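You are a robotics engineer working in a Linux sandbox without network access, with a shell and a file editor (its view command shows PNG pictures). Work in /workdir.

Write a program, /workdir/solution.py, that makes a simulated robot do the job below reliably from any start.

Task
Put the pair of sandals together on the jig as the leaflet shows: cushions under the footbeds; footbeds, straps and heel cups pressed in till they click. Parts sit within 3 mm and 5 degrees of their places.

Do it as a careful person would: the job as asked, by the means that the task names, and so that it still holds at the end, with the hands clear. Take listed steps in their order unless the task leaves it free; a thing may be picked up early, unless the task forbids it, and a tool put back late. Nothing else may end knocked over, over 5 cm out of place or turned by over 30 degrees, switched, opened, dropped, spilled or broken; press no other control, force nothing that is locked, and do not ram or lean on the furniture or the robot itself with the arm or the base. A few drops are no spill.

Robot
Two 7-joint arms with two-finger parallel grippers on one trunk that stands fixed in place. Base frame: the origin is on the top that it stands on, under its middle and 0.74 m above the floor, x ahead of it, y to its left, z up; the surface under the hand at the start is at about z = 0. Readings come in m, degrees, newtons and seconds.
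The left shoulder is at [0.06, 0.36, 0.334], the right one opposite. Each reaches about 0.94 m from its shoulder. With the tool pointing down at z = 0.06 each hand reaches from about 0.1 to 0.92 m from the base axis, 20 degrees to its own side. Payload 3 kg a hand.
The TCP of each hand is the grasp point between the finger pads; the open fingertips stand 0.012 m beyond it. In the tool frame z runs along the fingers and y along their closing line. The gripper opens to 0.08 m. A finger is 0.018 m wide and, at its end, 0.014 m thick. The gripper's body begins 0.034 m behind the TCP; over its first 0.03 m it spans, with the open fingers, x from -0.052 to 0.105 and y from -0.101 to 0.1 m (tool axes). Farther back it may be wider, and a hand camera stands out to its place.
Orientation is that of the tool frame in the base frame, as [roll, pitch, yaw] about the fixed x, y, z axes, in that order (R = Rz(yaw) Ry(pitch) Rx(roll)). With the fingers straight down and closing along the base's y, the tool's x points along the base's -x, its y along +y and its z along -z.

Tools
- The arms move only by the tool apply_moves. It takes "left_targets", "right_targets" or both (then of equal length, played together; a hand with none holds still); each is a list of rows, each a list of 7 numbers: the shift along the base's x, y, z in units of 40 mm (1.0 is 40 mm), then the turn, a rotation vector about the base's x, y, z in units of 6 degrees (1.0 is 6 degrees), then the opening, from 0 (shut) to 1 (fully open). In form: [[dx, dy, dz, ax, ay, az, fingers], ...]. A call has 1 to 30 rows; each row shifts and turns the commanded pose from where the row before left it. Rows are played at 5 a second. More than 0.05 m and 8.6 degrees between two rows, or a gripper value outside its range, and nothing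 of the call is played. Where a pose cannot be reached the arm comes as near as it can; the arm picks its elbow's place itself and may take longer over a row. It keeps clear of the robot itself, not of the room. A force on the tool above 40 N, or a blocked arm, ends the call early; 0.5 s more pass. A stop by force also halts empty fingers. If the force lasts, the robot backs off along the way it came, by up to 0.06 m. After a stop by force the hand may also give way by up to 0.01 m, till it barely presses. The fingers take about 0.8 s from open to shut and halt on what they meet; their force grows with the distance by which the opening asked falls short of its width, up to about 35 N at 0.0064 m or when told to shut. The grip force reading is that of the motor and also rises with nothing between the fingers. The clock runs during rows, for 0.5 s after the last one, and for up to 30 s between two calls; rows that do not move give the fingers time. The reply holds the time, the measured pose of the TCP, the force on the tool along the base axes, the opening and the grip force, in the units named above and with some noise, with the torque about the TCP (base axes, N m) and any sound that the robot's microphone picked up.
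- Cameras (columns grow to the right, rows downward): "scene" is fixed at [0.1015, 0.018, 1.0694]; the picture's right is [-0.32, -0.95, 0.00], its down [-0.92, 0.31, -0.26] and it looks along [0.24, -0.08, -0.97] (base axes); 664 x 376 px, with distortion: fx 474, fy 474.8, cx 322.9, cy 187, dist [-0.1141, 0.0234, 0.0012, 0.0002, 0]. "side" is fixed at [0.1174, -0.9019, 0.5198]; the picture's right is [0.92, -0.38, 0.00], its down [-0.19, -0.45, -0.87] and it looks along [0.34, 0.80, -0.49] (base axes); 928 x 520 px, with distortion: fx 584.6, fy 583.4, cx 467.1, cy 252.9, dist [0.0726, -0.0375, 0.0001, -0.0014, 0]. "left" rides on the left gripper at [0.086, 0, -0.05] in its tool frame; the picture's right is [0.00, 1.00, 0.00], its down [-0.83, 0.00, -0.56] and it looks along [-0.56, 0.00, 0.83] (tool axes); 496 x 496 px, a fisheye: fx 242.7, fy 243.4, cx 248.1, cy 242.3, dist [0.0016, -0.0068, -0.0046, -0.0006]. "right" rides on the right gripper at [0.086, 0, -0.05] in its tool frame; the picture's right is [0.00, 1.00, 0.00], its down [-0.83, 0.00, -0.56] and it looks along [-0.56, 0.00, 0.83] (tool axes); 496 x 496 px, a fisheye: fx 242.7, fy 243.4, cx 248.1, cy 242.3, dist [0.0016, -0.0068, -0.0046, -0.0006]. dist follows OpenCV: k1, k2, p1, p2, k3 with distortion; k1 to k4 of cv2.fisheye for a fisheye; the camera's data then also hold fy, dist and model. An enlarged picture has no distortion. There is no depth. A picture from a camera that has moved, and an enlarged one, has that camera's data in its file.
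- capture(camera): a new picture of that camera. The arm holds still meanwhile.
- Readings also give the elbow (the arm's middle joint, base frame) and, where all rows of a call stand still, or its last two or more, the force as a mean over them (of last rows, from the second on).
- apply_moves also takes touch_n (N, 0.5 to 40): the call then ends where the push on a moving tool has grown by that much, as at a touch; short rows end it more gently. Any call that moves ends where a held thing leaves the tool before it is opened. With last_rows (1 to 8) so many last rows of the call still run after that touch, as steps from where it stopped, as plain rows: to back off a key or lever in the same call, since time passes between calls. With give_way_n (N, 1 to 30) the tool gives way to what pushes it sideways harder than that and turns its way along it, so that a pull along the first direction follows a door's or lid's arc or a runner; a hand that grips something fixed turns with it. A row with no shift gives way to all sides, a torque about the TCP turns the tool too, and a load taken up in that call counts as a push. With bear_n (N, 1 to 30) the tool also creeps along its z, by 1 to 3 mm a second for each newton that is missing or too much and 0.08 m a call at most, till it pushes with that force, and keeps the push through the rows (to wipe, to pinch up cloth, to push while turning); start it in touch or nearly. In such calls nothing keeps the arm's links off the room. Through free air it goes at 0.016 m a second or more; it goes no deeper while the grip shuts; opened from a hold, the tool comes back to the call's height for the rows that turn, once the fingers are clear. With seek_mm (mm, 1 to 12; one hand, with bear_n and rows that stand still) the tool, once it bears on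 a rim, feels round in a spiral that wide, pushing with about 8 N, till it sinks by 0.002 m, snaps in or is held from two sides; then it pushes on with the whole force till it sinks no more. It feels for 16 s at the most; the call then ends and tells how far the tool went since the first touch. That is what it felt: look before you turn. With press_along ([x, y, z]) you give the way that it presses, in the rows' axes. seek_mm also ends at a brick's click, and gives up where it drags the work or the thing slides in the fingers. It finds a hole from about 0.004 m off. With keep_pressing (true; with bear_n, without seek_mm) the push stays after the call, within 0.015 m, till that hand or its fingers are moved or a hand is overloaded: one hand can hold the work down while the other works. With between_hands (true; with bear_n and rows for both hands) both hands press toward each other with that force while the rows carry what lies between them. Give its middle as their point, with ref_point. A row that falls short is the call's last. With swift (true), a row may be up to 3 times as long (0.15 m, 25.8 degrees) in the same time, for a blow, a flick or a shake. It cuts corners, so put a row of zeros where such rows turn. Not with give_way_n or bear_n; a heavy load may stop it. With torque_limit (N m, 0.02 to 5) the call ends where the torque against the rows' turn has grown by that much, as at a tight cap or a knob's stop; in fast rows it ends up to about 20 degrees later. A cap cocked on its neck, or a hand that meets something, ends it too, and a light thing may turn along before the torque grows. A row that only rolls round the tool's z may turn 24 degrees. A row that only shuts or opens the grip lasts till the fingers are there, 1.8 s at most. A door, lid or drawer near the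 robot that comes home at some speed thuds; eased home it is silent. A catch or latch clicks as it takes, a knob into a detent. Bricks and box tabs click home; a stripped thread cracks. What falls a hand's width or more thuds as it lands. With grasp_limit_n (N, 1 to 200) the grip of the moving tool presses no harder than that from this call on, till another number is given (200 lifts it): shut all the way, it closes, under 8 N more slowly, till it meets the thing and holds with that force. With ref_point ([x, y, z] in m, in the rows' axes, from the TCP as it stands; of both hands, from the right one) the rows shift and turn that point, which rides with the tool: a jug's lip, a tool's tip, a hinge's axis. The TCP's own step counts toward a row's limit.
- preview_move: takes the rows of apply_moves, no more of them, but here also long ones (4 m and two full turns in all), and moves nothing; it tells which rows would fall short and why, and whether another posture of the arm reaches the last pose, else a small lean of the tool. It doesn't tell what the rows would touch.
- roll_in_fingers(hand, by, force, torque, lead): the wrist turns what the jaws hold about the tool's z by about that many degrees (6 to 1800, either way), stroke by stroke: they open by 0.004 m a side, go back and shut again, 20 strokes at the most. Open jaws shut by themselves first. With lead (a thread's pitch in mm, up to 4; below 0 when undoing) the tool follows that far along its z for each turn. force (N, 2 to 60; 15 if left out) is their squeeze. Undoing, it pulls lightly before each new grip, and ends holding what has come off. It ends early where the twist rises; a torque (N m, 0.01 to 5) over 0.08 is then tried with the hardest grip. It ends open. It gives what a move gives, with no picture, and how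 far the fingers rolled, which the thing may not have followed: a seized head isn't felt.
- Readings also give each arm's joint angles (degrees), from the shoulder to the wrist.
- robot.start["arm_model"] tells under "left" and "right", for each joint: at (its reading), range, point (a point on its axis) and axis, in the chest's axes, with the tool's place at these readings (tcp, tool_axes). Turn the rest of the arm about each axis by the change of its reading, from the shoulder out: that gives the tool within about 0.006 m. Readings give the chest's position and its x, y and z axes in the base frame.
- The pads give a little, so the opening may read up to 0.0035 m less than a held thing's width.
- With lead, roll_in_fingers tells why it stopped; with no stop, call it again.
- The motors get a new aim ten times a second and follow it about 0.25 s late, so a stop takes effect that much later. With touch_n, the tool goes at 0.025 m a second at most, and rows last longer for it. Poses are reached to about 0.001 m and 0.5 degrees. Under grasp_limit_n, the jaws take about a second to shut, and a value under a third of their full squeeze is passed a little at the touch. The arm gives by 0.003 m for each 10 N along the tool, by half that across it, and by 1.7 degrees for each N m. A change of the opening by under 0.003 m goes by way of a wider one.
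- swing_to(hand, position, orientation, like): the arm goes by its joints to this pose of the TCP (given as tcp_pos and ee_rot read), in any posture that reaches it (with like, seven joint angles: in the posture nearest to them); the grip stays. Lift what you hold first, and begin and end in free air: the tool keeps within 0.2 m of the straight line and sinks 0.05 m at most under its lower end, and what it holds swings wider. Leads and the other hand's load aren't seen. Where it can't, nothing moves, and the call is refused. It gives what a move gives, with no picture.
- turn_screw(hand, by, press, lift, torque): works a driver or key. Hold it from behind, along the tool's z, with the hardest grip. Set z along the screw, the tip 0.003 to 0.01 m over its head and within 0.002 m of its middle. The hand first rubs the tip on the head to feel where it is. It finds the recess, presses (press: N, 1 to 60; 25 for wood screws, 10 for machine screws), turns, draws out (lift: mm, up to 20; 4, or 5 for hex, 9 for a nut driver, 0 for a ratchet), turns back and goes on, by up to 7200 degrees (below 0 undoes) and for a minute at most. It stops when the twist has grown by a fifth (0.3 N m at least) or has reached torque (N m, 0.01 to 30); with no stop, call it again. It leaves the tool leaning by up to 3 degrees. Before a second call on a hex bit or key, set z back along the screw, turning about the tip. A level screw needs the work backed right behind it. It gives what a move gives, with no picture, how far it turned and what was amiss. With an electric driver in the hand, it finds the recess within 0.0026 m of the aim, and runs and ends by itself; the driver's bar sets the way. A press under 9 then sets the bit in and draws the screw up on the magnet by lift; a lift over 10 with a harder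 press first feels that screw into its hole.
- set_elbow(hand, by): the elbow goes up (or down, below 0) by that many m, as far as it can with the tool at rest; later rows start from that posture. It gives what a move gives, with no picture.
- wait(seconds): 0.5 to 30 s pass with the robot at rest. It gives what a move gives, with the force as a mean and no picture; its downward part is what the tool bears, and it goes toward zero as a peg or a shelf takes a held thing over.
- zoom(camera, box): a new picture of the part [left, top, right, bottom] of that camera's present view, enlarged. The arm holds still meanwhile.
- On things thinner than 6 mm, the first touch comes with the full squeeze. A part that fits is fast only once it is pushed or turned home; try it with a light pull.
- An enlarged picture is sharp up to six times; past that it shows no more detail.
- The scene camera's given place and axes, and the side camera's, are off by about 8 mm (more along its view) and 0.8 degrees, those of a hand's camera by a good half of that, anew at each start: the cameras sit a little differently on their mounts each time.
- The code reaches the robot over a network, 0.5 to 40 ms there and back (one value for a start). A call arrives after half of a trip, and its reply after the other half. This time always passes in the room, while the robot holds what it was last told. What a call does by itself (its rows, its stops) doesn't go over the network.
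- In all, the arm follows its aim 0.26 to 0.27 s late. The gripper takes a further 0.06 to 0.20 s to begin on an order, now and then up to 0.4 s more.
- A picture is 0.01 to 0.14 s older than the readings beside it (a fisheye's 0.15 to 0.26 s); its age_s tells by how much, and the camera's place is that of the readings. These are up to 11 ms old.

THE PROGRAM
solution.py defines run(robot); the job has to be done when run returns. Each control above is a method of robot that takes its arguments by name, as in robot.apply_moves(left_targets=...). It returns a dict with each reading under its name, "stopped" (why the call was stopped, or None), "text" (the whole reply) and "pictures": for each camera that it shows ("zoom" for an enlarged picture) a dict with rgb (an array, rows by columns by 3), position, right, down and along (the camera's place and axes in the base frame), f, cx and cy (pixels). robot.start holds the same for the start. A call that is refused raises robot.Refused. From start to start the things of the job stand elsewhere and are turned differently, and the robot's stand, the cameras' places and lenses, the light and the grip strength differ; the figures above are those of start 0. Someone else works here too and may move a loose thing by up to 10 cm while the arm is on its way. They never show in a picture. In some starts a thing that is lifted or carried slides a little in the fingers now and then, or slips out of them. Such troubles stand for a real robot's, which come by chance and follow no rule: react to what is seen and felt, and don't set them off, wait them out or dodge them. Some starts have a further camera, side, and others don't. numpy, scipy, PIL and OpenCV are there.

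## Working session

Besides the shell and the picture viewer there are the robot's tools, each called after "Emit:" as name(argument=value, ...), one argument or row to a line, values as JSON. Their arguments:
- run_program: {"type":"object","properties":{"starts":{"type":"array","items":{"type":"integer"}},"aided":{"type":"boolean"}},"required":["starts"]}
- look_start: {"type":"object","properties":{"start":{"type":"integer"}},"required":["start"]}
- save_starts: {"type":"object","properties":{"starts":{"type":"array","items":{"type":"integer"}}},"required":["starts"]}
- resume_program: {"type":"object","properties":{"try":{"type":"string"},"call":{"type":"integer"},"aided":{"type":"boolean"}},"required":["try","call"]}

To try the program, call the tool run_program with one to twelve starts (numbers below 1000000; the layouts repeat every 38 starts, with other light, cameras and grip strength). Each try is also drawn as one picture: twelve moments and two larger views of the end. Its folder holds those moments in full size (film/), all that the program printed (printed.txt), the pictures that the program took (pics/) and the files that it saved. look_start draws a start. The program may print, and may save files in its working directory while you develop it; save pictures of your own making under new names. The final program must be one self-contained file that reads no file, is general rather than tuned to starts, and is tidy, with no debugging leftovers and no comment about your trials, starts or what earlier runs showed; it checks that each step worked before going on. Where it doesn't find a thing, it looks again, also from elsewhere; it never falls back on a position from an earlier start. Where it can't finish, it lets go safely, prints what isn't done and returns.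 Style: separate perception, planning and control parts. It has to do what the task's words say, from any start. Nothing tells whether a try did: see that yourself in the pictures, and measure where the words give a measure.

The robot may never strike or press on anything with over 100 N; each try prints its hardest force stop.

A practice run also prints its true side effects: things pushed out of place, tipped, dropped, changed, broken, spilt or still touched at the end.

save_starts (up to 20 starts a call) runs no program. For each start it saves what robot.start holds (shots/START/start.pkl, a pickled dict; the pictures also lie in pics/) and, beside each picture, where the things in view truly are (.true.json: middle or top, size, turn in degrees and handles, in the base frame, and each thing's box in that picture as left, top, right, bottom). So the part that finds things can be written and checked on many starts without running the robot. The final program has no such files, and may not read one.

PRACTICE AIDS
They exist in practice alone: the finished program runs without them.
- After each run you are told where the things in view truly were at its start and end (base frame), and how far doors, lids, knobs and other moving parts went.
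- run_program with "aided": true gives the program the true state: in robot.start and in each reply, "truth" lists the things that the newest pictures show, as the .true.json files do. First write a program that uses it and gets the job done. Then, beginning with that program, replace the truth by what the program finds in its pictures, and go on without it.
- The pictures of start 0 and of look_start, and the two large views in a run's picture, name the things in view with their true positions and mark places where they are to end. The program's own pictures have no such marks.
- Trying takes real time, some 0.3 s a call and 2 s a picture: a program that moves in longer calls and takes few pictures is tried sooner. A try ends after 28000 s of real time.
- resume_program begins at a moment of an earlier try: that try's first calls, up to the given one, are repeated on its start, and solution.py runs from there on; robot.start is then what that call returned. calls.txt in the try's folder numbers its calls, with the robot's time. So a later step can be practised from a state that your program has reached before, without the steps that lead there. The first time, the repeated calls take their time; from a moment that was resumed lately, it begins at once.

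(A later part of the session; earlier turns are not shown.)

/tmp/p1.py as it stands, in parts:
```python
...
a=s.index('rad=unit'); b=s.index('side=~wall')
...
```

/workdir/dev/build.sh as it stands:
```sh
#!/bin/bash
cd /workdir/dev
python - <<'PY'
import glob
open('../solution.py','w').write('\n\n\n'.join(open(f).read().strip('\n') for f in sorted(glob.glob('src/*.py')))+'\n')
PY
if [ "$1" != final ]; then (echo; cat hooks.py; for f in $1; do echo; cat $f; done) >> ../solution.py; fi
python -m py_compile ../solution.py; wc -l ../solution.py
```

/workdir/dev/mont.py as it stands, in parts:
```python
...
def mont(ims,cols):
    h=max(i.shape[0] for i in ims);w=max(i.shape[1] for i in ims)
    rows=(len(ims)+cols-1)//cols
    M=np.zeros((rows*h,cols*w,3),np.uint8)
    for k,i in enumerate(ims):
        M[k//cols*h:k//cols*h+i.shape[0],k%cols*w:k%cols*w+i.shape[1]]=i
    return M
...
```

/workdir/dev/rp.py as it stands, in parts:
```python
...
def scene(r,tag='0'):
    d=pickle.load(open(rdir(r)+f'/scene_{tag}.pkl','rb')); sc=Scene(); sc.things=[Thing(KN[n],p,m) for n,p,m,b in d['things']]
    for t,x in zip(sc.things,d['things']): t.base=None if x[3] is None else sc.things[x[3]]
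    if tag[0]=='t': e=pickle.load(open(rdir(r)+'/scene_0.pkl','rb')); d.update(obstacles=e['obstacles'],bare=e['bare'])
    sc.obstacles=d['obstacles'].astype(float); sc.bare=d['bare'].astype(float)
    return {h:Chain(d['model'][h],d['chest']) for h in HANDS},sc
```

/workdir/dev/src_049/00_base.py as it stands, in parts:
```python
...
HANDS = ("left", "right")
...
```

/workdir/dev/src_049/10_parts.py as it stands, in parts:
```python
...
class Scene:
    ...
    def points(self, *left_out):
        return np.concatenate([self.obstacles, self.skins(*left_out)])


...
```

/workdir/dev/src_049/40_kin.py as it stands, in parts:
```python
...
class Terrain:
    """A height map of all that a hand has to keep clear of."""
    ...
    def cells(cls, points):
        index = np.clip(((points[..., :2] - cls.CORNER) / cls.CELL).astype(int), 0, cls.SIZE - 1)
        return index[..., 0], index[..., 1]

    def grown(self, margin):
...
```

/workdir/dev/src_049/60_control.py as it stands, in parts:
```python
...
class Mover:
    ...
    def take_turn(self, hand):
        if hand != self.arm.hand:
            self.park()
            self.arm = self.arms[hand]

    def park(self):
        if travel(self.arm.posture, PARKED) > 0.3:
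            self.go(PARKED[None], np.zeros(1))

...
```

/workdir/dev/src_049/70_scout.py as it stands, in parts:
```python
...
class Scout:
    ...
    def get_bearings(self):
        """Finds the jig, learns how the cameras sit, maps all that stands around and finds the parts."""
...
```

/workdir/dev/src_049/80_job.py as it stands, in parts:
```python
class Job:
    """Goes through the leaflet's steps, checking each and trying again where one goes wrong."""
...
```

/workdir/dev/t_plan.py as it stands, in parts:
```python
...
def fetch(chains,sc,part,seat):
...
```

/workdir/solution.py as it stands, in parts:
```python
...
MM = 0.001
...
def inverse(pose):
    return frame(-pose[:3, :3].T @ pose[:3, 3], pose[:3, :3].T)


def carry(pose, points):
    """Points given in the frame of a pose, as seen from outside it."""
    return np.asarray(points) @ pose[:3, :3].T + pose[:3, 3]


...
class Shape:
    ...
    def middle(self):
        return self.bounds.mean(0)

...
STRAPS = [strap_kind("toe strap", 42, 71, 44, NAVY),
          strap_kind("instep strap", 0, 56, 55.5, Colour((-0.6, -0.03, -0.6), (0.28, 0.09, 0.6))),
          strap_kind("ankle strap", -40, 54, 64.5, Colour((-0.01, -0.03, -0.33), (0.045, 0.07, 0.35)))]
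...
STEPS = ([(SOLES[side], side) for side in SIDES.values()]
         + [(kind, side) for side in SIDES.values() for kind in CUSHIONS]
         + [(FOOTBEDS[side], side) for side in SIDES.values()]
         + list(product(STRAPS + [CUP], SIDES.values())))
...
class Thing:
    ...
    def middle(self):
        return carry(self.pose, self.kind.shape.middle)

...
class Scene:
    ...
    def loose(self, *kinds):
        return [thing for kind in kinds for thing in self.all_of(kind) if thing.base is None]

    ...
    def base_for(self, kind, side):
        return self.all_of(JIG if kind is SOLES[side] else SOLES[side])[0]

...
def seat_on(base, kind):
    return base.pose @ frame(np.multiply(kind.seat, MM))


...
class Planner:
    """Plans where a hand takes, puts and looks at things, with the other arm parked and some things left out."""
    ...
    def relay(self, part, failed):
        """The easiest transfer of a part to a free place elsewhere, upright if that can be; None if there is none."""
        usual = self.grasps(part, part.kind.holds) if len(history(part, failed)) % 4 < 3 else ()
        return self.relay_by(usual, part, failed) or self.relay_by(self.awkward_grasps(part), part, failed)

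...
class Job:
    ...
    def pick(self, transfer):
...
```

```bash
cd /workdir; cat dev/src/70_scout.py
```

```text
# ======================================================================================================================
# The job
# ======================================================================================================================


def merit(match, edges=0.5):
    """How convincing a match is, or nothing where it doesn't show the part."""
    return match.edges + 0.5 * match.colour if match.edges > edges and match.colour > 0.55 and match.sight > 0.4 else 0


class Scout:
    """Takes the cameras around and keeps the scene up to date with what they show."""
    STRIPS = (-0.2, -0.4, 0.0, -0.6, 0.2, -0.8, 0.4, -1.0, 0.6, 0.8, 1.0)
    AROUND_JIG = 0.55

    def __init__(self, mover, scene):
        self.mover, self.scene = mover, scene
        self.outlooks = []

    def go_to_strip(self, y, width=0.28):
        hand = "left" if y > 0.05 else "right"
        self.mover.take_turn(hand)
        self.mover.arm.grip(WIDEST)
        self.mover.go(*self.mover.planner().station(hand, y))
        return np.array([0.36, y, 0]), (0.8, width)

    def go_to_outlook(self, point, distance, hands=HANDS):
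        """Brings a camera to bear on a point, from another side than the last times."""
        planner = self.mover.planner()
        for hand in sorted(hands, key=lambda name: name != self.mover.arm.hand):
            postures, costs = planner.outlook(hand, point, distance, self.outlooks[-4:])
            if len(postures):
                self.mover.take_turn(hand)
                self.mover.arm.grip(WIDEST)
                self.mover.go(postures, costs)
                self.outlooks.append(self.mover.arm.tool)
                return
        raise Setback("no camera can be brought to a place")

    def strips(self):
        """The strips of the table that are worth a look: all of them till the jig is found, then those around it."""
        for jig in self.scene.all_of(JIG):
            return sorted(y for y in self.STRIPS if abs(y - jig.middle[1]) < self.AROUND_JIG)
        return self.STRIPS

    def get_bearings(self):
        """Finds the jig, learns how the cameras sit, maps all that stands around and finds the parts."""
        taken, self.scene.obstacles = {}, back_wall(self.scene.obstacles)
        while ahead := [y for y in self.strips() if y not in taken]:
            area, arm = self.go_to_strip(ahead[0]), self.mover.arm
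            views = taken[ahead[0]] = [arm.view()]
            arm.eye.cast = colour_cast([first for first, *_ in taken.values() if first.eye is arm.eye])
            for shift in ((-0.04, 0, 0), (0.04, -0.04 * np.sign(ahead[0] - arm.chain.shoulder[1]), 0)):
                if self.scene.lacking(JIG):
                    self.discover(views[-1], [JIG], *area, loose=play(8, 8, 8, 0, 0, 8))
                arm.move(frame(shift) @ arm.tool)
                views.append(arm.view())
        if self.scene.lacking(JIG):
            raise Setback("the jig wasn't found")
        self.map_obstacles(taken.values())
        for hand in HANDS:
            self.calibrate(hand)
        self.map_obstacles(taken.values())
        self.survey(KINDS)

    def map_obstacles(self, groups):
        points = standing(np.concatenate([relief(views) for views in groups]))
        for chain in self.mover.chains.values():
            points = points[(length((points - chain.shoulder)[:, :2]) > 0.12) | (points[:, 2] < 0.06)]
        self.scene.obstacles = np.concatenate([points, back_wall(points)])
        self.scene.bare = np.concatenate([bare_table(views[0], points) for views in groups])
        for thing in self.scene.things:
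            self.account_for(thing)

    def account_for(self, thing):
        """Takes a thing's own points out of the obstacles."""
        scene, skin = self.scene, thing.skin
        near = cKDTree(skin[:, :2]).query(scene.obstacles[:, :2], distance_upper_bound=16 * MM)[0] < np.inf
        scene.obstacles = scene.obstacles[~near | (scene.obstacles[:, 2] > skin[:, 2].max() + 0.04)]
        scene.bare = np.concatenate([scene.bare, thinned(skin * (1, 1, 0), 4 * MM)])

    def calibrate(self, hand):
        """Learns how a camera sits on its hand, from pictures of the jig from several sides."""
        jig, arm, views = self.scene.all_of(JIG)[0], self.mover.arms[hand], []
        for distance in (0.3, 0.27, 0.36, 0.27, 0.3, 0.33, 0.24, 0.38, 0.3, 0.25):
            with suppress(Setback):
                self.go_to_outlook(jig.middle, distance, [hand])
                views.append(arm.view(jig))
                if not arm.eye.cast.any():
                    arm.eye.cast = colour_cast([arm.view()])
            if len(views) >= 5:
                arm.eye.correction = np.eye(4)
                match = align(views, jig, [], play(10, 10, 0.3, 0, 0, 3), 14 * MM,
                              mount_play=play(6, 6, 6, 0.7, 0.7, 0.7))
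                if match.edges > 0.28:
                    jig.pose = match.pose
                    return
        raise Setback("the jig's pictures don't agree with each other")

    def survey(self, kinds):
        """Looks for parts from above and then, while some are missing, from aslant and from lower down."""
        def missing():
            return [kind for kind in kinds if self.scene.lacking(kind)]

        for width, y in product((0.28, 0.76), self.strips()):
            if wanted := kinds if width < 0.3 else missing():
                with suppress(Setback):
                    area = self.go_to_strip(y, width)
                    self.discover(self.mover.arm.view(), wanted, *area)
        points = lattice((0.12, 0.4, 0.62), self.strips(), [0])
        for point in points[np.argsort(np.abs(points[:, 1] - self.scene.all_of(JIG)[0].middle[1]))]:
            if missing():
                with suppress(Setback):
                    self.search_near(point, missing())

    def discover(self, view, kinds, middle, size, loose=play(5, 5, 0.5, 0, 0, 8)):
        """Searches an area of a picture for things that rest on the table, and checks each in an enlarged picture."""
        for kind in kinds:
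            tried = []
            for score, pose in Search(view, kind, middle, size).proposals(rests(kind)):
                guess = Thing(kind, pose)
                if score < 0.55 or len(tried) == 3 or any(length(guess.middle - place) < 0.03 for place in tried):
                    continue
                if self.stands_apart(guess):
                    tried.append(guess.middle)
                    self.examine(guess, loose)

    def stands_apart(self, thing):
        core = carry(thing.pose, thing.kind.shape.core)
        return (Terrain(self.scene.skins()).headroom(core, 2 * MM) < np.minimum(core[:, 2], -MM)).mean() < 0.2

    def examine(self, guess, loose):
        view = self.mover.arm.view(guess, 20 * MM)
        rivals = next((pair.values() for pair in (SOLES, FOOTBEDS) if guess.kind in pair.values()), [guess.kind])
        found = [Thing(kind, match.pose, merit(match) - 0.05 * (lean(match.pose) > 0.5)) for kind in rivals
                 for match in Search(view, kind, guess.middle).matches(self.scene.things, loose)
                 if merit(match, 0.62 if self.scene.is_cluttered(guess) else 0.5)]
        best = max(filter(self.stands_apart, found), key=lambda thing: thing.merit, default=None)
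        if best and stands_out([view], best, self.scene.things):
            best.pose[2, 3] *= best.kind is not JIG
            self.admit(best)

    def admit(self, thing):
        self.scene.add(thing)
        if thing in self.scene.things:
            self.account_for(thing)

    def search_near(self, point, kinds):
        """Looks around a point for missing parts, however they lie and on whatever."""
        self.go_to_outlook(point, 0.3)
        view, finds = self.mover.arm.view(), []
        self.glance(view, point)
        for kind in kinds:
            for place in strays(view, kind, self.scene, point):
                stances = attitudes(kind, place[2])
                closer = self.mover.arm.view(Thing(kind, frame(place * (1, 1, 0)) @ stances[0]), kind.shape.radius)
                search = Search(closer, kind, place, [min(0.08, 2 * kind.shape.radius)] * 2)
                finds += [Thing(kind, pose, score) for score, pose in search.proposals(stances, 1) if score > 0.5]
        for guess in sorted(finds, key=lambda thing: -thing.merit)[:len(kinds) + 1]:
            if self.scene.lacking(guess.kind):
                self.study(guess)

    def study(self, guess):
        """Looks at what may be a part from three sides, and takes it in if it is one."""
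        kind, others, views = guess.kind, self.scene.things, []
        for _ in range(3):
            self.go_to_outlook(guess.middle, 0.18 + kind.shape.radius)
            views.append(self.mover.arm.view(guess, 30 * MM))
        matches = [match for match in free_matches(views, kind, guess.middle, others) if merit(match, 0.6)
                   and self.is_possible(part := Thing(kind, match.pose)) and stands_out(views, part, others)]
        if matches:
            best = max(matches, key=lambda match: merit(match) + 0.02 * match.pose[2, 2])
            if kind.turns == ROUND and best.pose[2, 2] < 0:
                best = best._replace(pose=best.pose @ frame(2 * kind.shape.middle, DOWN))
            for rest in rests(kind):
                tipped = np.cross(best.pose[:3, :3] @ rest[2, :3], Z)
                if best.pose[2, :3] @ rest[2, :3] > np.cos(13 * DEG):
                    middle = frame(carry(best.pose, kind.shape.middle))
                    level = Thing(kind, middle @ nudge([0, 0, 0, *tipped]) @ inverse(middle) @ best.pose)
                    match = align(views, level, others, play(2, 2, 2, 0, 0, 3), 2 * MM)
                    best = match if match.edges > best.edges - 0.03 else best
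            self.admit(Thing(kind, best.pose, merit(best)))

    def is_possible(self, part):
        """Whether a part could lie so: on something, and neither in the table nor in a known thing."""
        core = carry(part.pose, part.kind.shape.core)
        within = [thing.kind.shape.contains(carry(inverse(thing.pose), core)) for thing in self.scene.things]
        hovering = Terrain(self.scene.points()).headroom(part.skin, 12 * MM).min()
        return np.any(within, axis=0).mean() < 0.3 and part.skin[:, 2].min() > -4 * MM and hovering < 25 * MM

    def track(self, thing, loose=play(4, 4, 0.5, 0, 0, 6), reach=5 * MM):
        """Measures a thing anew in an enlarged picture; tells whether it was seen there."""
        match = align([self.mover.arm.view(thing)], thing, self.scene.others(thing), loose, reach)
        if match.edges < 0.42:
            return False
        self.scene.move(thing, match.pose)
        return True

    def glance(self, view, point):
        """Checks that the loose parts near a point still lie where they did, and looks for those that don't."""
        for part in self.scene.loose(*KINDS):
            if length(part.middle - point) < 0.25:
                match = align([view], part, self.scene.others(part), play(3, 3, 0, 0, 0, 4), 3 * MM)
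                if match.sight > 0.6 and match.edges < 0.35 and not self.track(part):
                    self.scene.lose(part)
                    self.discover(view, [part.kind], part.middle, (0.28, 0.28))

    def find_lost(self):
        """Searches around the places where parts were lost, from one side after the other."""
        for part in self.scene.lost[:]:
            self.scene.lost.remove(part)
            for _ in range(3):
                if self.scene.lacking(part.kind):
                    with suppress(Setback):
                        self.search_near(part.middle * (1, 1, 0), [part.kind])

    def find_again(self, base):
        """Measures the jig or a sole on it anew, and searches for the jig if that isn't where it was."""
        jig = self.scene.all_of(JIG)[0]
        for _ in range(4):
            self.go_to_outlook(jig.middle, 0.33)
            if self.track(base):
                return
            before, search = jig.pose, Search(self.mover.arm.view(jig, 0.1), JIG, jig.middle, (0.24, 0.24))
            for match in sorted(search.matches([], play(8, 8, 0, 0, 0, 8)), key=lambda match: -match.edges)[:3]:
                self.scene.move(jig, match.pose)
                if self.track(base):
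                    return
            self.scene.move(jig, before)
        raise Impasse(f"the {base.kind.name} is no longer in its place")

    def measure_load(self):
        """Measures how the held part sits in the fingers, nearly as before unless it has clearly slid or swung.

        Tells whether it could be made out.
        """
        mover = self.mover
        mover.body.rest()
        mover.check_load()
        part, hold, _ = mover.load
        view, others = mover.arm.view(part), self.scene.others(part)
        pivot = frame(carry(part.pose, np.multiply(hold.point, MM)), view.tool[:3, :3])
        match = align([view], part, others, play(0.4, 0.3, 0.4, 0.4, 1.5, 1), MM, pivot)
        for down, swing, reach in [(0, 0, 3), (0, 0, 8), (5, 0, 3), *product((0, 5), range(-48, 49, 6), [5])]:
            if match.edges < (0.6 if reach == 5 else 0.8):
                start = raised(pivot @ frame(rotation=turn(1, swing * DEG)) @ inverse(pivot) @ part.pose, -down * MM)
                slid = align([view], Thing(part.kind, start), others, play(3, 0.5, 3, 1, 7, 2), reach * MM, pivot)
                if slid.edges > match.edges + 0.07 and slid.sight > match.sight / 2 and slid.colour > 0.25:
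                    match = slid
        if match.edges > 0.42:
            part.pose = match.pose
            mover.load = mover.load._replace(pose=inverse(view.tool) @ match.pose)
        elif mover.arm.opening < 1.5 * MM:
            mover.lose_load()
        return match.edges > 0.42

    def inspect(self, part, base):
        """Looks from two sides whether a part sits in its seat on a base."""
        views = []
        for _ in range(2):
            self.go_to_outlook(part.middle, 0.2 + part.kind.shape.radius)
            views.append(self.mover.arm.view(part))
        self.track(base, play(2, 2, 0.5, 0, 0, 1.5), 3 * MM)
        return self.sits(part, seat_on(base, part.kind), views)

    def sits(self, part, seat, views):
        """Whether pictures show a part flat in a seat, rather than cocked on its rim or where it was seen last."""
        kind, others = part.kind, self.scene.others(part)
        best = align(views, Thing(kind, seat), others, play(0.7, 0.7, 0.3, 0.3, 0.3, 0.5), 1.5 * MM)
        slope, rivals = kind.lead * MM / (1.7 * kind.shape.radius), [part.pose]
        for times, way in product((1, 1.6), turn(2, np.arange(8) * 45 * DEG)):
            cocked = frame((4 * MM, 0, times * 5 * MM), turn(1, -times * slope))
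            rivals.append(seat @ frame(rotation=way) @ cocked @ frame(rotation=way.T))
        matches = [align(views, Thing(kind, pose), others, play(2, 2, 1, 3, 3, 2), 3 * MM) for pose in rivals]
        best = max([best, *matches], key=lambda match: match.edges + 0.15 * (match is best))
        if best.edges < 0.42:
            self.scene.lose(part)
        part.pose = best.pose
        return best.edges >= 0.42 and is_at(part, seat)
```

```bash
cd /workdir/dev; cat > bear.py <<'E'
def _work(self):
    self.mover.take_turn(HANDS[1]); self.mover.park(); self.scout.get_bearings()
Job.work=_work
Job.wind_up=lambda self: None
E
./build.sh bear.py; cat load.py ed.py; cat jit.py jit2.py
```

```text
2471 ../solution.py
import glob,sys,types
def load(upto='99'):
    m=types.ModuleType('sol'); sys.modules['sol']=m
    for f in sorted(glob.glob('/workdir/dev/src/*.py')):
        if f.split('/')[-1][:2]<=upto: exec(compile(open(f).read(),f,'exec'),m.__dict__)
    return m
S=load()
globals().update({k:v for k,v in S.__dict__.items() if not k.startswith('__')})
import numpy as np
np.set_printoptions(precision=3,suppress=True,linewidth=200)
def ed(f,*pairs):
    p='/workdir/dev/src/'+f if not f.startswith('/') else f; s=open(p).read()
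    for a,b in zip(pairs[::2],pairs[1::2]):
        assert s.count(a)==1,(s.count(a),a); s=s.replace(a,b)
    open(p,'w').write(s)
def between(f,a,b,new):
    p='/workdir/dev/src/'+f; s=open(p).read(); i=s.index(a); j=s.index(b,i+1) if b else len(s)
    open(p,'w').write(s[:i]+new+s[j:])
import re,glob,sys,numpy as np
np.set_printoptions(precision=2,suppress=True,linewidth=200)
seqs=[]
for f in glob.glob(f'/workdir/runs/{sys.argv[1]}*/dev.txt'):
    prev=None; seq=[]
    for l in open(f):
        m=re.match(r'\s*[\d.]+\s+(apply|swing) (?:(\d+)x \[([^\]]*)\] f\d+)?\s*(\{.*\})?\s*\[([^\]]*)\] F',l)
        if not m: continue
        p=np.array(eval(m[5]))*1000
        if m[1]=='apply' and prev is not None and 'stopped' not in l and 'bear' not in l:
            c=np.array(m[3].split(),float)
            if abs(c).max()>0: seq.append((np.linalg.norm(c),int(m[2]),p-prev-c,c))
        else: seqs.append(seq); seq=[]
        prev=p
A=[x for s in seqs for x in s]
for lo,hi in ((0,.7),(.7,1.2),(1.2,2),(2,6),(6,25),(25,45),(45,200)):
    e=np.array([x[2] for x in A if lo<x[0]<=hi]); print(lo,hi,len(e),e.mean(0),e.std(0))
for lag in (1,2,3):
    a=np.array([(s[i][2],s[i+lag][2]) for s in seqs for i in range(len(s)-lag)]); print(lag,len(a),[np.corrcoef(a[:,0,k],a[:,1,k])[0,1].round(2) for k in range(3)])
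a=np.array([(s[i][2],s[i+1][2]) for s in seqs for i in range(len(s)-1) if s[i][1]==1==s[i+1][1]]); print('small',len(a),[np.corrcoef(a[:,0,k],a[:,1,k])[0,1].round(2) for k in range(3)])
import re,glob,sys,numpy as np
np.set_printoptions(precision=1,suppress=True,linewidth=200)
seqs=[]
for f in glob.glob(f'/workdir/runs/{sys.argv[1]}*/dev.txt'):
    cmd=None; seq=[]
    for l in open(f):
        m=re.match(r'\s*[\d.]+\s+(apply|swing) (?:(\d+)x \[([^\]]*)\] f\d+)?\s*(\{.*\})?\s*\[([^\]]*)\] F',l)
        if not m: continue
        p=np.array(eval(m[5]))*1000
        if m[1]=='apply' and cmd is not None and 'stopped' not in l and 'bear' not in l:
            c=np.array(m[3].split(),float); cmd=cmd+c
            if abs(c).max()>0: seq.append((round(np.linalg.norm(c)),p-cmd))
        else: seqs.append(seq); seq=[]; cmd=p
for k in range(9):
    a=np.array([s[k][1] for s in seqs if len(s)>k]); print(k,len(a),a.std(0).round(2).tolist())
for s in [s for s in seqs if len(s)>6][:8]: print(' '.join(f'{n}{e}' for n,e in s))
A=[x for s in seqs for x in s]
for lo,hi in ((-1,2),(2,25),(25,45),(45,200)):
    e=np.array([x[1] for x in A if lo<x[0]<=hi]); print(lo,hi,len(e),e.mean(0),e.std(0).round(2).tolist())
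```

Emit:
run_program(
  starts=[208,145,94,132,107,183],
  aided=true,
)

```text
start 208: the program ran to its end; ended at 167 s after 137 calls; force stops 0; side effects: none; picture: runs/052_start208/film.png
truly, at the start (base frame, m): sandal jig middle [0.269, -0.226, 0.016], turned -89.0 degrees; left sandal sole middle [0.325, -0.062, 0.014], turned 0.0 degrees; heel cushion middle [0.233, 0.129, 0.005], turned -70.0 degrees; ball cushion middle [0.491, -0.055, 0.005], turned 45.0 degrees; right sandal sole middle [0.327, -0.4, 0.014], turned 1.0 degrees; heel cushion middle [0.477, -0.428, 0.005], turned 85.0 degrees; ball cushion middle [0.465, -0.56, 0.005], turned 21.0 degrees; left footbed middle [0.135, 0.07, 0.004], turned 109.0 degrees; toe strap middle [0.663, 0.035, 0.022], turned -48.0 degrees; instep strap middle [0.376, 0.034, 0.028], turned 147.0 degrees; ankle strap middle [0.502, -0.126, 0.032], turned -22.0 degrees; heel cup middle [0.489, 0.141, 0.026], turned -101.0 degrees; right footbed middle [0.331, -0.52, 0.004], turned -4.0 degrees; toe strap middle [0.531, -0.551, 0.022], turned -173.0 degrees; instep strap middle [0.155, -0.625, 0.028], turned -165.0 degrees; ankle strap middle [0.493, -0.318, 0.032], turned 20.0 degrees
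truly, at the end (base frame, m): sandal jig middle [0.269, -0.226, 0.016], turned -89.0 degrees; left sandal sole middle [0.325, -0.062, 0.014], turned 0.0 degrees; heel cushion middle [0.233, 0.129, 0.005], turned -70.0 degrees; ball cushion middle [0.491, -0.055, 0.005], turned 45.0 degrees; right sandal sole middle [0.327, -0.4, 0.014], turned 1.0 degrees; heel cushion middle [0.477, -0.428, 0.005], turned 85.0 degrees; ball cushion middle [0.465, -0.56, 0.005], turned 21.0 degrees; left footbed middle [0.135, 0.07, 0.004], turned 109.0 degrees; toe strap middle [0.663, 0.035, 0.022], turned -48.0 degrees; instep strap middle [0.376, 0.034, 0.028], turned 147.0 degrees; ankle strap middle [0.502, -0.126, 0.032], turned -22.0 degrees; heel cup middle [0.489, 0.141, 0.026], turned -101.0 degrees; right footbed middle [0.331, -0.52, 0.004], turned -4.0 degrees; toe strap middle [0.531, -0.551, 0.022], turned -173.0 degrees; instep strap middle [0.155, -0.625, 0.028], turned -165.0 degrees; ankle strap middle [0.493, -0.318, 0.032], turned 20.0 degrees

start 145: the program ran to its end; ended at 171 s after 138 calls; force stops 0; side effects: none; picture: runs/052_start145/film.png
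truly, at the start (base frame, m): sandal jig middle [0.335, -0.19, 0.016], turned -90.0 degrees; left sandal sole middle [0.297, -0.013, 0.014], turned 2.0 degrees; heel cushion middle [0.474, 0.065, 0.005], turned -37.0 degrees; ball cushion middle [0.441, 0.158, 0.005], turned -11.0 degrees; right sandal sole middle [0.313, -0.363, 0.014], turned -4.0 degrees; heel cushion middle [0.4, -0.505, 0.005], turned 35.0 degrees; ball cushion middle [0.582, -0.506, 0.005], turned 120.0 degrees; left footbed middle [0.248, 0.107, 0.004], turned -21.0 degrees; toe strap middle [0.659, 0.078, 0.022], turned -84.0 degrees; instep strap middle [0.482, -0.025, 0.028], turned 25.0 degrees; ankle strap middle [0.49, -0.123, 0.032], turned -3.0 degrees; heel cup middle [0.576, 0.182, 0.026], turned 93.0 degrees; right footbed middle [0.274, -0.466, 0.004], turned 2.0 degrees; toe strap middle [0.462, -0.448, 0.022], turned -80.0 degrees; instep strap middle [0.477, -0.538, 0.028], turned -148.0 degrees; ankle strap middle [0.449, -0.366, 0.032], turned 3.0 degrees
truly, at the end (base frame, m): sandal jig middle [0.335, -0.19, 0.016], turned -90.0 degrees; left sandal sole middle [0.297, -0.013, 0.014], turned 2.0 degrees; heel cushion middle [0.474, 0.065, 0.005], turned -37.0 degrees; ball cushion middle [0.441, 0.158, 0.005], turned -11.0 degrees; right sandal sole middle [0.313, -0.363, 0.014], turned -4.0 degrees; heel cushion middle [0.4, -0.505, 0.005], turned 35.0 degrees; ball cushion middle [0.582, -0.506, 0.005], turned 120.0 degrees; left footbed middle [0.248, 0.107, 0.004], turned -21.0 degrees; toe strap middle [0.659, 0.078, 0.022], turned -84.0 degrees; instep strap middle [0.482, -0.025, 0.028], turned 25.0 degrees; ankle strap middle [0.49, -0.123, 0.032], turned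 -3.0 degrees; heel cup middle [0.576, 0.182, 0.026], turned 93.0 degrees; right footbed middle [0.274, -0.466, 0.004], turned 2.0 degrees; toe strap middle [0.462, -0.448, 0.022], turned -80.0 degrees; instep strap middle [0.477, -0.538, 0.028], turned -148.0 degrees; ankle strap middle [0.449, -0.366, 0.032], turned 3.0 degrees

start 94: the program ran to its end; ended at 172 s after 145 calls; force stops 0; side effects: none; picture: runs/052_start94/film.png
truly, at the start (base frame, m): sandal jig middle [0.269, -0.226, 0.016], turned -89.0 degrees; left sandal sole middle [0.325, -0.062, 0.014], turned 0.0 degrees; heel cushion middle [0.233, 0.129, 0.005], turned -70.0 degrees; ball cushion middle [0.491, -0.055, 0.005], turned 45.0 degrees; right sandal sole middle [0.327, -0.4, 0.014], turned 1.0 degrees; heel cushion middle [0.477, -0.428, 0.005], turned 85.0 degrees; ball cushion middle [0.465, -0.56, 0.005], turned 21.0 degrees; left footbed middle [0.135, 0.07, 0.004], turned 109.0 degrees; toe strap middle [0.663, 0.035, 0.022], turned -48.0 degrees; instep strap middle [0.376, 0.034, 0.028], turned 147.0 degrees; ankle strap middle [0.502, -0.126, 0.032], turned -22.0 degrees; heel cup middle [0.489, 0.141, 0.026], turned -101.0 degrees; right footbed middle [0.331, -0.52, 0.004], turned -4.0 degrees; toe strap middle [0.531, -0.551, 0.022], turned -173.0 degrees; instep strap middle [0.155, -0.625, 0.028], turned -165.0 degrees; ankle strap middle [0.493, -0.318, 0.032], turned 20.0 degrees
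truly, at the end (base frame, m): sandal jig middle [0.269, -0.226, 0.016], turned -89.0 degrees; left sandal sole middle [0.325, -0.062, 0.014], turned 0.0 degrees; heel cushion middle [0.233, 0.129, 0.005], turned -70.0 degrees; ball cushion middle [0.491, -0.055, 0.005], turned 45.0 degrees; right sandal sole middle [0.327, -0.4, 0.014], turned 1.0 degrees; heel cushion middle [0.477, -0.428, 0.005], turned 85.0 degrees; ball cushion middle [0.465, -0.56, 0.005], turned 21.0 degrees; left footbed middle [0.135, 0.07, 0.004], turned 109.0 degrees; toe strap middle [0.663, 0.035, 0.022], turned -48.0 degrees; instep strap middle [0.376, 0.034, 0.028], turned 147.0 degrees; ankle strap middle [0.502, -0.126, 0.032], turned -22.0 degrees; heel cup middle [0.489, 0.141, 0.026], turned -101.0 degrees; right footbed middle [0.331, -0.52, 0.004], turned -4.0 degrees; toe strap middle [0.531, -0.551, 0.022], turned -173.0 degrees; instep strap middle [0.155, -0.625, 0.028], turned -165.0 degrees; ankle strap middle [0.493, -0.318, 0.032], turned 20.0 degrees

start 132: the program ran to its end; ended at 171 s after 140 calls; force stops 0; side effects: none; picture: runs/052_start132/film.png
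truly, at the start (base frame, m): sandal jig middle [0.269, -0.226, 0.016], turned -89.0 degrees; left sandal sole middle [0.325, -0.062, 0.014], turned 0.0 degrees; heel cushion middle [0.233, 0.129, 0.005], turned -70.0 degrees; ball cushion middle [0.491, -0.055, 0.005], turned 45.0 degrees; right sandal sole middle [0.327, -0.4, 0.014], turned 1.0 degrees; heel cushion middle [0.477, -0.428, 0.005], turned 85.0 degrees; ball cushion middle [0.465, -0.56, 0.005], turned 21.0 degrees; left footbed middle [0.135, 0.07, 0.004], turned 109.0 degrees; toe strap middle [0.663, 0.035, 0.022], turned -48.0 degrees; instep strap middle [0.376, 0.034, 0.028], turned 147.0 degrees; ankle strap middle [0.502, -0.126, 0.032], turned -22.0 degrees; heel cup middle [0.489, 0.141, 0.026], turned -101.0 degrees; right footbed middle [0.331, -0.52, 0.004], turned -4.0 degrees; toe strap middle [0.531, -0.551, 0.022], turned -173.0 degrees; instep strap middle [0.155, -0.625, 0.028], turned -165.0 degrees; ankle strap middle [0.493, -0.318, 0.032], turned 20.0 degrees
truly, at the end (base frame, m): sandal jig middle [0.269, -0.226, 0.016], turned -89.0 degrees; left sandal sole middle [0.325, -0.062, 0.014], turned 0.0 degrees; heel cushion middle [0.233, 0.129, 0.005], turned -70.0 degrees; ball cushion middle [0.491, -0.055, 0.005], turned 45.0 degrees; right sandal sole middle [0.327, -0.4, 0.014], turned 1.0 degrees; heel cushion middle [0.477, -0.428, 0.005], turned 85.0 degrees; ball cushion middle [0.465, -0.56, 0.005], turned 21.0 degrees; left footbed middle [0.135, 0.07, 0.004], turned 109.0 degrees; toe strap middle [0.663, 0.035, 0.022], turned -48.0 degrees; instep strap middle [0.376, 0.034, 0.028], turned 147.0 degrees; ankle strap middle [0.502, -0.126, 0.032], turned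 -22.0 degrees; heel cup middle [0.489, 0.141, 0.026], turned -101.0 degrees; right footbed middle [0.331, -0.52, 0.004], turned -4.0 degrees; toe strap middle [0.531, -0.551, 0.022], turned -173.0 degrees; instep strap middle [0.155, -0.625, 0.028], turned -165.0 degrees; ankle strap middle [0.493, -0.318, 0.032], turned 20.0 degrees

start 107: the program ran to its end; ended at 172 s after 137 calls; force stops 0; side effects: none; picture: runs/052_start107/film.png
truly, at the start (base frame, m): sandal jig middle [0.335, -0.19, 0.016], turned -90.0 degrees; left sandal sole middle [0.297, -0.013, 0.014], turned 2.0 degrees; heel cushion middle [0.474, 0.065, 0.005], turned -37.0 degrees; ball cushion middle [0.441, 0.158, 0.005], turned -11.0 degrees; right sandal sole middle [0.313, -0.363, 0.014], turned -4.0 degrees; heel cushion middle [0.4, -0.505, 0.005], turned 35.0 degrees; ball cushion middle [0.582, -0.506, 0.005], turned 120.0 degrees; left footbed middle [0.248, 0.107, 0.004], turned -21.0 degrees; toe strap middle [0.659, 0.078, 0.022], turned -84.0 degrees; instep strap middle [0.482, -0.025, 0.028], turned 25.0 degrees; ankle strap middle [0.49, -0.123, 0.032], turned -3.0 degrees; heel cup middle [0.576, 0.182, 0.026], turned 93.0 degrees; right footbed middle [0.274, -0.466, 0.004], turned 2.0 degrees; toe strap middle [0.462, -0.448, 0.022], turned -80.0 degrees; instep strap middle [0.477, -0.538, 0.028], turned -148.0 degrees; ankle strap middle [0.449, -0.366, 0.032], turned 3.0 degrees
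truly, at the end (base frame, m): sandal jig middle [0.335, -0.19, 0.016], turned -90.0 degrees; left sandal sole middle [0.297, -0.013, 0.014], turned 2.0 degrees; heel cushion middle [0.474, 0.065, 0.005], turned -37.0 degrees; ball cushion middle [0.441, 0.158, 0.005], turned -11.0 degrees; right sandal sole middle [0.313, -0.363, 0.014], turned -4.0 degrees; heel cushion middle [0.4, -0.505, 0.005], turned 35.0 degrees; ball cushion middle [0.582, -0.506, 0.005], turned 120.0 degrees; left footbed middle [0.248, 0.107, 0.004], turned -21.0 degrees; toe strap middle [0.659, 0.078, 0.022], turned -84.0 degrees; instep strap middle [0.482, -0.025, 0.028], turned 25.0 degrees; ankle strap middle [0.49, -0.123, 0.032], turned -3.0 degrees; heel cup middle [0.576, 0.182, 0.026], turned 93.0 degrees; right footbed middle [0.274, -0.466, 0.004], turned 2.0 degrees; toe strap middle [0.462, -0.448, 0.022], turned -80.0 degrees; instep strap middle [0.477, -0.538, 0.028], turned -148.0 degrees; ankle strap middle [0.449, -0.366, 0.032], turned 3.0 degrees

start 183: the program ran to its end; ended at 163 s after 140 calls; force stops 0; side effects: none; picture: runs/052_start183/film.png
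truly, at the start (base frame, m): sandal jig middle [0.335, -0.19, 0.016], turned -90.0 degrees; left sandal sole middle [0.297, -0.013, 0.014], turned 2.0 degrees; heel cushion middle [0.474, 0.065, 0.005], turned -37.0 degrees; ball cushion middle [0.441, 0.158, 0.005], turned -11.0 degrees; right sandal sole middle [0.313, -0.363, 0.014], turned -4.0 degrees; heel cushion middle [0.4, -0.505, 0.005], turned 35.0 degrees; ball cushion middle [0.582, -0.506, 0.005], turned 120.0 degrees; left footbed middle [0.248, 0.107, 0.004], turned -21.0 degrees; toe strap middle [0.659, 0.078, 0.022], turned -84.0 degrees; instep strap middle [0.482, -0.025, 0.028], turned 25.0 degrees; ankle strap middle [0.49, -0.123, 0.032], turned -3.0 degrees; heel cup middle [0.576, 0.182, 0.026], turned 93.0 degrees; right footbed middle [0.274, -0.466, 0.004], turned 2.0 degrees; toe strap middle [0.462, -0.448, 0.022], turned -80.0 degrees; instep strap middle [0.477, -0.538, 0.028], turned -148.0 degrees; ankle strap middle [0.449, -0.366, 0.032], turned 3.0 degrees
truly, at the end (base frame, m): sandal jig middle [0.335, -0.19, 0.016], turned -90.0 degrees; left sandal sole middle [0.297, -0.013, 0.014], turned 2.0 degrees; heel cushion middle [0.474, 0.065, 0.005], turned -37.0 degrees; ball cushion middle [0.441, 0.158, 0.005], turned -11.0 degrees; right sandal sole middle [0.313, -0.363, 0.014], turned -4.0 degrees; heel cushion middle [0.4, -0.505, 0.005], turned 35.0 degrees; ball cushion middle [0.582, -0.506, 0.005], turned 120.0 degrees; left footbed middle [0.248, 0.107, 0.004], turned -21.0 degrees; toe strap middle [0.659, 0.078, 0.022], turned -84.0 degrees; instep strap middle [0.482, -0.025, 0.028], turned 25.0 degrees; ankle strap middle [0.49, -0.123, 0.032], turned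 -3.0 degrees; heel cup middle [0.576, 0.182, 0.026], turned 93.0 degrees; right footbed middle [0.274, -0.466, 0.004], turned 2.0 degrees; toe strap middle [0.462, -0.448, 0.022], turned -80.0 degrees; instep strap middle [0.477, -0.538, 0.028], turned -148.0 degrees; ankle strap middle [0.449, -0.366, 0.032], turned 3.0 degrees
```

```bash
cd /workdir/dev; cp final_050.py ../solution.py; nproc; cat src/26_stereo.py; cat > t_c.py <<'E'
from t_plan import *
import sys
for r in sys.argv[1:]:
    ch,sc=scene(r); t0=time.time()
    for kind,side in STEPS[:8]:
        base=sc.base_for(kind,side); p=max(sc.loose(kind),key=lambda p:p.middle[1]); p.pose=seat_on(base,kind); p.base=base
    k=STRAPS[0]; part=max(sc.loose(k),key=lambda p:p.middle[0])
    wall=sc.obstacles[sc.obstacles[:,2]>.6][:,0].min()
    t=Planner(ch,sc,part).relay(part,())
    d=''
    if t:
        rel=inverse(t.pick.tool)@part.pose; d=f'pt in tool {(carry(rel,np.multiply(t.hold.point,MM))/MM).round(0)} axis {(rel[:3,:3]@t.hold.axis).round(2)} hold {np.round(t.hold.point)} w{t.hold.width}'
    print(r,'wall',round(wall,3),fetch(ch,sc,part,seat_on(sc.base_for(k,-1),k)),d,round(time.time()-t0),flush=True)
E
for r in 052_start208 052_start94 052_start132 042_start56 032_start18 052_start145 052_start107 052_start183 044_start69 032_start31; do OMP_NUM_THREADS=1 python t_c.py $r & done; wait
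```

```text
2


def relief(views):
    """Points on all that stands up from the table, from pictures taken a few centimetres apart.

    The pictures are laid on level planes, one height after the other; a point lies where they agree best.
    """
    lens, fine = views[0].pose[:3, 3], 8
    xs, ys = np.arange(-0.16, 1.3, 0.016), lens[1] + np.arange(-0.32, 0.32, 0.016)
    ground = lattice(xs, ys, [0]).reshape(len(xs), len(ys), 3)
    heights = lens[2] - 1 / np.linspace(1 / (lens[2] + 0.02), 1 / (lens[2] - 0.32), 150)

    def refined(grid):
        return cv2.resize(np.float32(grid), None, fx=fine, fy=fine)

    images = [blurred(view.colours[..., 2], 0.6) for view in views]
    images = [image - blurred(image, 2.5) for image in images]
    costs = []
    for height in heights:
        plane = lens + (ground - lens) * (1 - height / lens[2])
        first, *rest = [cv2.remap(image, refined(view.project(plane)), None, cv2.INTER_LINEAR)
                        for view, image in zip(views, images)]
        costs.append(blurred(sum(np.abs(first - other) for other in rest), 2)[::2, ::2] / len(rest))
    costs, ground = np.array(costs) + 0.003, refined(ground)[::2, ::2]
    height, least = np.float32(heights)[costs.argmin(0)], costs.min(0)
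    texture = np.abs(sample(images[0], views[0].project(ground)))
    sure = (least < 0.45 * np.median(costs[::5], axis=0)) & (least < 0.7 * costs[heights < 0.008].min(0))
    sure &= (texture > 0.8 * blurred(texture, 1.5)) & (np.abs(height - cv2.medianBlur(height, 5)) < 0.006)
    points = lens + (ground[sure] - lens) * (1 - height[sure, None] / lens[2])
    points = points[np.all([view.shows(points, 4 * MM) for view in views], axis=0)]
    return points[cKDTree(points).query_ball_point(points, 0.014, return_length=True) > 7]


def standing(points):
    """Drops specks that hang in the air."""
    if not len(points):
        return points
    cells = ((points - points.min(0)) / 0.015).astype(int)
    filled = np.zeros(cells.max(0) + 1, bool)
    filled[tuple(cells.T)] = True
    lumps = label(filled, np.ones((3, 3, 3)))[0][tuple(cells.T)]
    sizes = np.bincount(lumps)
    return points[((sizes > 250) | (np.bincount(lumps, points[:, 2] < 0.07) > sizes / 3))[lumps]]


def back_wall(points):
    """The wall behind the table, in its whole width and height: at the farthest tall things, or else close by."""
    tall = points[(points[:, 2] > 0.1) & (points[:, 0] > 0.5), 0]
    x = max(0.68, np.percentile(tall, 85) - 0.01) if len(tall) > 100 else 0.68
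    return lattice(x + np.arange(0, 0.1, 0.004), np.arange(-1.15, 1.15, 0.004), [2.0])


def bare_table(view, obstacles):
    """Points at which a picture shows the table itself."""
    ground = lattice(np.arange(0.1, 0.66, 0.005), view.pose[1, 3] + np.arange(-0.2, 0.2, 0.005), [0])
    likeness = view.likeness(TABLE) * ~view.cover(obstacles, 15)
    return ground[view.shows(ground) & (sample(likeness, view.project(ground)) > 0.4)]


052_start94 wall 0.743 r/50:9 pt in tool [-7.  0.  6.] axis [-0.  1. -0.] hold [ 0.  0. 24.] w71 10
044_start69 wall 0.744 r/23:4 pt in tool [-2.  0.  4.] axis [ 0. -1.  0.] hold [ 0.  0. 24.] w71 25
052_start107 wall 0.743 [l12~56/18:20>0.28,0.07 L0/0 T0]r:1 pt in tool [  0. -25.  13.] axis [ 0.    0.95 -0.31] hold [  0. -17.  40.] w16 63
052_start183 wall 0.742 [l14~56/20:19>0.32,0.05 L0/0 T9]r:1 pt in tool [  2. -25.  14.] axis [-0.03  0.95 -0.3 ] hold [  0. -29.  33.] w16 65
042_start56 wall 0.742 [r1~1/58:12>0.22,0.03 L0/0 T58]l:2 pt in tool [-6. -0.  4.] axis [0.06 1.   0.04] hold [ 0.  0. 27.] w71 64
032_start31 wall 0.743 [r12~56/49:22>0.28,0.07 L0/0 T42]r:1 pt in tool [-4. 21.  4.] axis [0.09 0.87 0.49] hold [  0. -17.  40.] w16 67
032_start18 wall 0.743 [r~1/57:10>0.22,0.03 L0/0 T57]l:2 pt in tool [-7.  0.  5.] axis [0.04 1.   0.05] hold [ 0.  0. 24.] w71 69
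052_start208 wall 0.743 [l8~49/27:20>0.22,0.03 L0/0 T17]l:2 pt in tool [ 3. 18.  7.] axis [-0.26  0.88  0.4 ] hold [ 0. 17. 40.] w16 70
052_start132 wall 0.742 [l14~56/18:19>0.22,0.05 L0/0 T3]l:2 pt in tool [  1. -22.   9.] axis [ 0.3   0.9  -0.31] hold [  0. -29.  33.] w16 74
052_start145 wall 0.741 NONE[toe strap [0.658 0.078]]  90
```

```bash
cd /workdir/dev; cat > t_d.py <<'E'
from t_plan import *
import sys
ims=[]
for r in sys.argv[1:]:
    ch,sc=scene(r)
    k=STRAPS[0]; part=max(sc.loose(k),key=lambda p:p.middle[0])
    T=Terrain(sc.points()); H=T.grown(2*MM)
    i0,j0=T.cells(np.array([.42,part.middle[1]-.16])); h=H[i0:i0+180,j0:j0+210]
    im=cv2.applyColorMap(np.uint8(np.clip(h/.3,0,1)**.6*255),cv2.COLORMAP_TURBO); im[h==0]=255
    im=cv2.resize(im[::-1,::-1],None,fx=2,fy=2,interpolation=0); cv2.putText(im,r,(3,350),0,.5,(0,0,0),1); ims.append(im)
cv2.imwrite('/tmp/a.png',mont(ims,4))
E
python t_d.py 052_start208 052_start94 052_start132 042_start56 052_start145 052_start107 052_start183 044_start69
```

```text
(no output)
```

View /tmp/a.png

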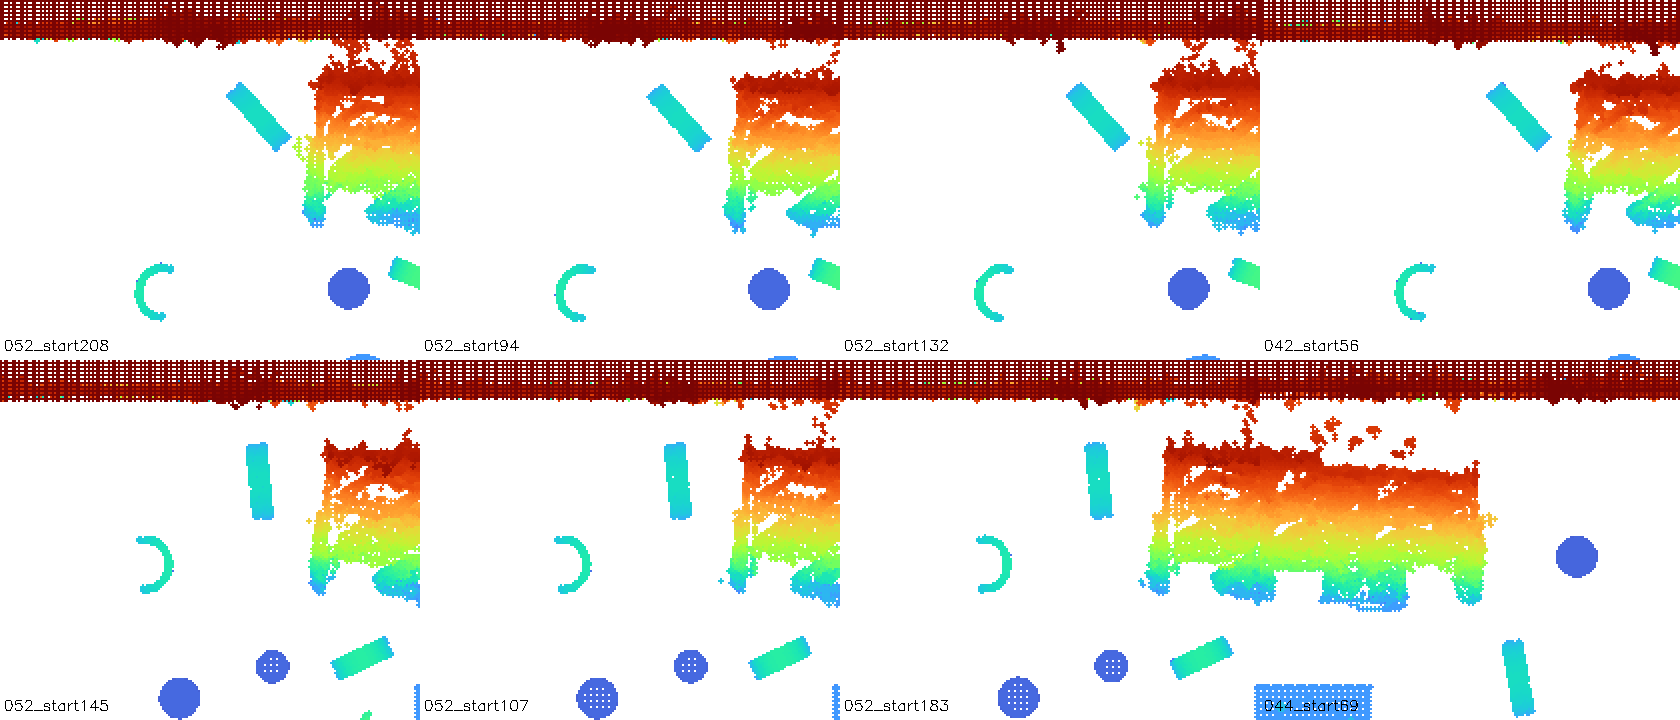

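```bash
cd /workdir; cat > solution.py <<'E'
def run(robot):
    print(robot.start["left_opening"], [l for l in robot.start["text"].splitlines() if l.startswith("heard")])
    robot.wait(seconds=1)
    r=robot.capture(camera="left")
    for x in r["truth"]:
        if "toe" in x["name"]: print({k:v for k,v in x.items() if k in("centre","yaw","tilt")})
E
cat dev/src/20_view.py
```

```text
# ======================================================================================================================
# Perception
# ======================================================================================================================


class Eye:
    """What has been learnt about a hand's camera: the error of its mount, in the tool frame, and its colour cast."""

    def __init__(self):
        self.correction = np.eye(4)
        self.cast = np.zeros(2)


def sample(image, pixels):
    """An image's values at an array of pixel positions."""
    flat = np.ascontiguousarray(pixels, np.float32).reshape(-1, 2)
    rows = np.resize(flat, (len(flat) // 1000 + 1, 1000, 2))
    values = cv2.remap(image, rows, None, cv2.INTER_LINEAR, borderMode=cv2.BORDER_REPLICATE)
    return values.reshape((-1,) + image.shape[2:])[:len(flat)].reshape(pixels.shape[:-1] + image.shape[2:])


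def blurred(image, sigma):
    return cv2.GaussianBlur(image, (0, 0), sigma)


class View:
    """A picture from a hand's camera, with the hand's pose and opening."""
    MIXING = np.float32([(1, -1, 0), (0, -1, 1), (0.3, 0.45, 0.25)])

    def __init__(self, picture, eye, tool, opening):
        axes = Rotation.from_matrix(np.transpose([picture["right"], picture["down"], picture["along"]])).as_matrix()
        self.mount = inverse(tool) @ frame(picture["position"], axes)
        self.eye, self.tool, self.opening = eye, tool, opening
        self.focal = np.array([picture["f"], picture.get("fy", picture["f"])])
        self.centre = np.array([picture["cx"], picture["cy"]])
        self.distortion = picture.get("dist")
        self.rgb = np.asarray(picture["rgb"])
        self.size = np.array(self.rgb.shape[1::-1])

    @property
    def pose(self):
        return self.tool @ self.eye.correction @ self.mount

    @cached_property
    def colours(self):
        """For each pixel log(red / green), log(blue / green) and the log of its brightness."""
        return np.log(self.rgb + np.float32(10)) @ self.MIXING.T

    @cached_property
    def background(self):
        brightness = self.colours[::8, ::8, 2]
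        return np.percentile(brightness[brightness >= min(np.log(20), brightness.max())], 60)

    def likeness(self, colour, pixels=None):
        """From 0 to 1, how much all or some pixels look like a colour, allowing for channels that are burnt out."""
        rgb = self.rgb if pixels is None else sample(self.rgb, pixels)
        mean = np.float32(colour.mean) + np.float32([*self.eye.cast, self.background])
        logs, tint = np.log(rgb + np.float32(10)), np.float32([mean[0], 0, mean[1]])
        burnt = (rgb > 248).any(-1)
        levels = logs[burnt] - tint
        logs[burnt] += (rgb[burnt] > 248) * np.minimum(levels.max(-1, keepdims=True) - levels, 0.3)
        misfit = (logs @ self.MIXING.T - mean) / np.float32(colour.spread)
        return 1 / (1 + (dot(misfit, misfit) / 3) ** 3)

    def project(self, points):
        local = carry(inverse(self.pose), points)
        if self.distortion is None:
            scale = 1 / np.maximum(local[..., 2], 1e-4)
        else:
            radius = length(local[..., :2]) + 1e-9
            angle = np.minimum(np.arctan2(radius, local[..., 2]), 1.5)
            scale = angle * np.polyval([*self.distortion[::-1], 1], angle ** 2) / radius
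        return local[..., :2] * scale[..., None] * self.focal + self.centre

    def pixel_size(self, point):
        """The length that one pixel covers at a point."""
        across = unit(np.cross(point - self.pose[:3, 3], self.pose[:3, 1]))
        return MM / length(self.project(point + MM * across) - self.project(point))

    def shows(self, points, margin=MM):
        """Which points are in the picture and not behind the hand."""
        pixels = self.project(points)
        shown = ((pixels > 3) & (pixels < self.size - 4)).all(-1)
        shown &= unit(points - self.pose[:3, 3]) @ self.pose[:3, 2] > np.cos(64 * DEG)
        start, lens = carry(inverse(self.tool), points[shown]), (self.eye.correction @ self.mount)[:3, 3]
        spans = [crossing(start, lens, low - margin, high + margin)
                 for low, high in hand_boxes(self.opening) if high[0] < lens[0] / 2]
        shown[shown] = np.all([enter >= leave for enter, leave in spans], axis=0)
        return shown

    def cover(self, points, gaps):
        """The pixels that some points cover, with gaps of so many pixels between them filled."""
        mask = np.zeros(self.rgb.shape[:2], np.uint8)
        mask.T[tuple(self.project(points[self.shows(points)]).astype(int).T)] = 1
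        return cv2.erode(cv2.dilate(mask, np.ones((gaps + 2,) * 2)), np.ones((gaps,) * 2)) > 0

    def sees(self, points, things):
        """Which points it shows, and not behind one of the things."""
        seen = self.shows(points)
        seen[seen] = in_sight(points[seen], self.pose[:3, 3], things)
        return seen


def in_sight(points, lens, things):
    """Which points none of the things hides from a lens."""
    seen = np.ones(len(points), bool)
    for thing in things:
        shape, inward = thing.kind.shape, inverse(thing.pose)
        start, end = carry(inward, points), carry(inward, lens)
        enter, leave = crossing(start, end, *shape.bounds)
        near = seen & (enter < leave)
        if near.any():
            shares = np.linspace(enter[near], leave[near], 30)[..., None]
            seen[near] = ~shape.contains(start[near] + shares * (end - start[near])).any(0)
    return seen
```

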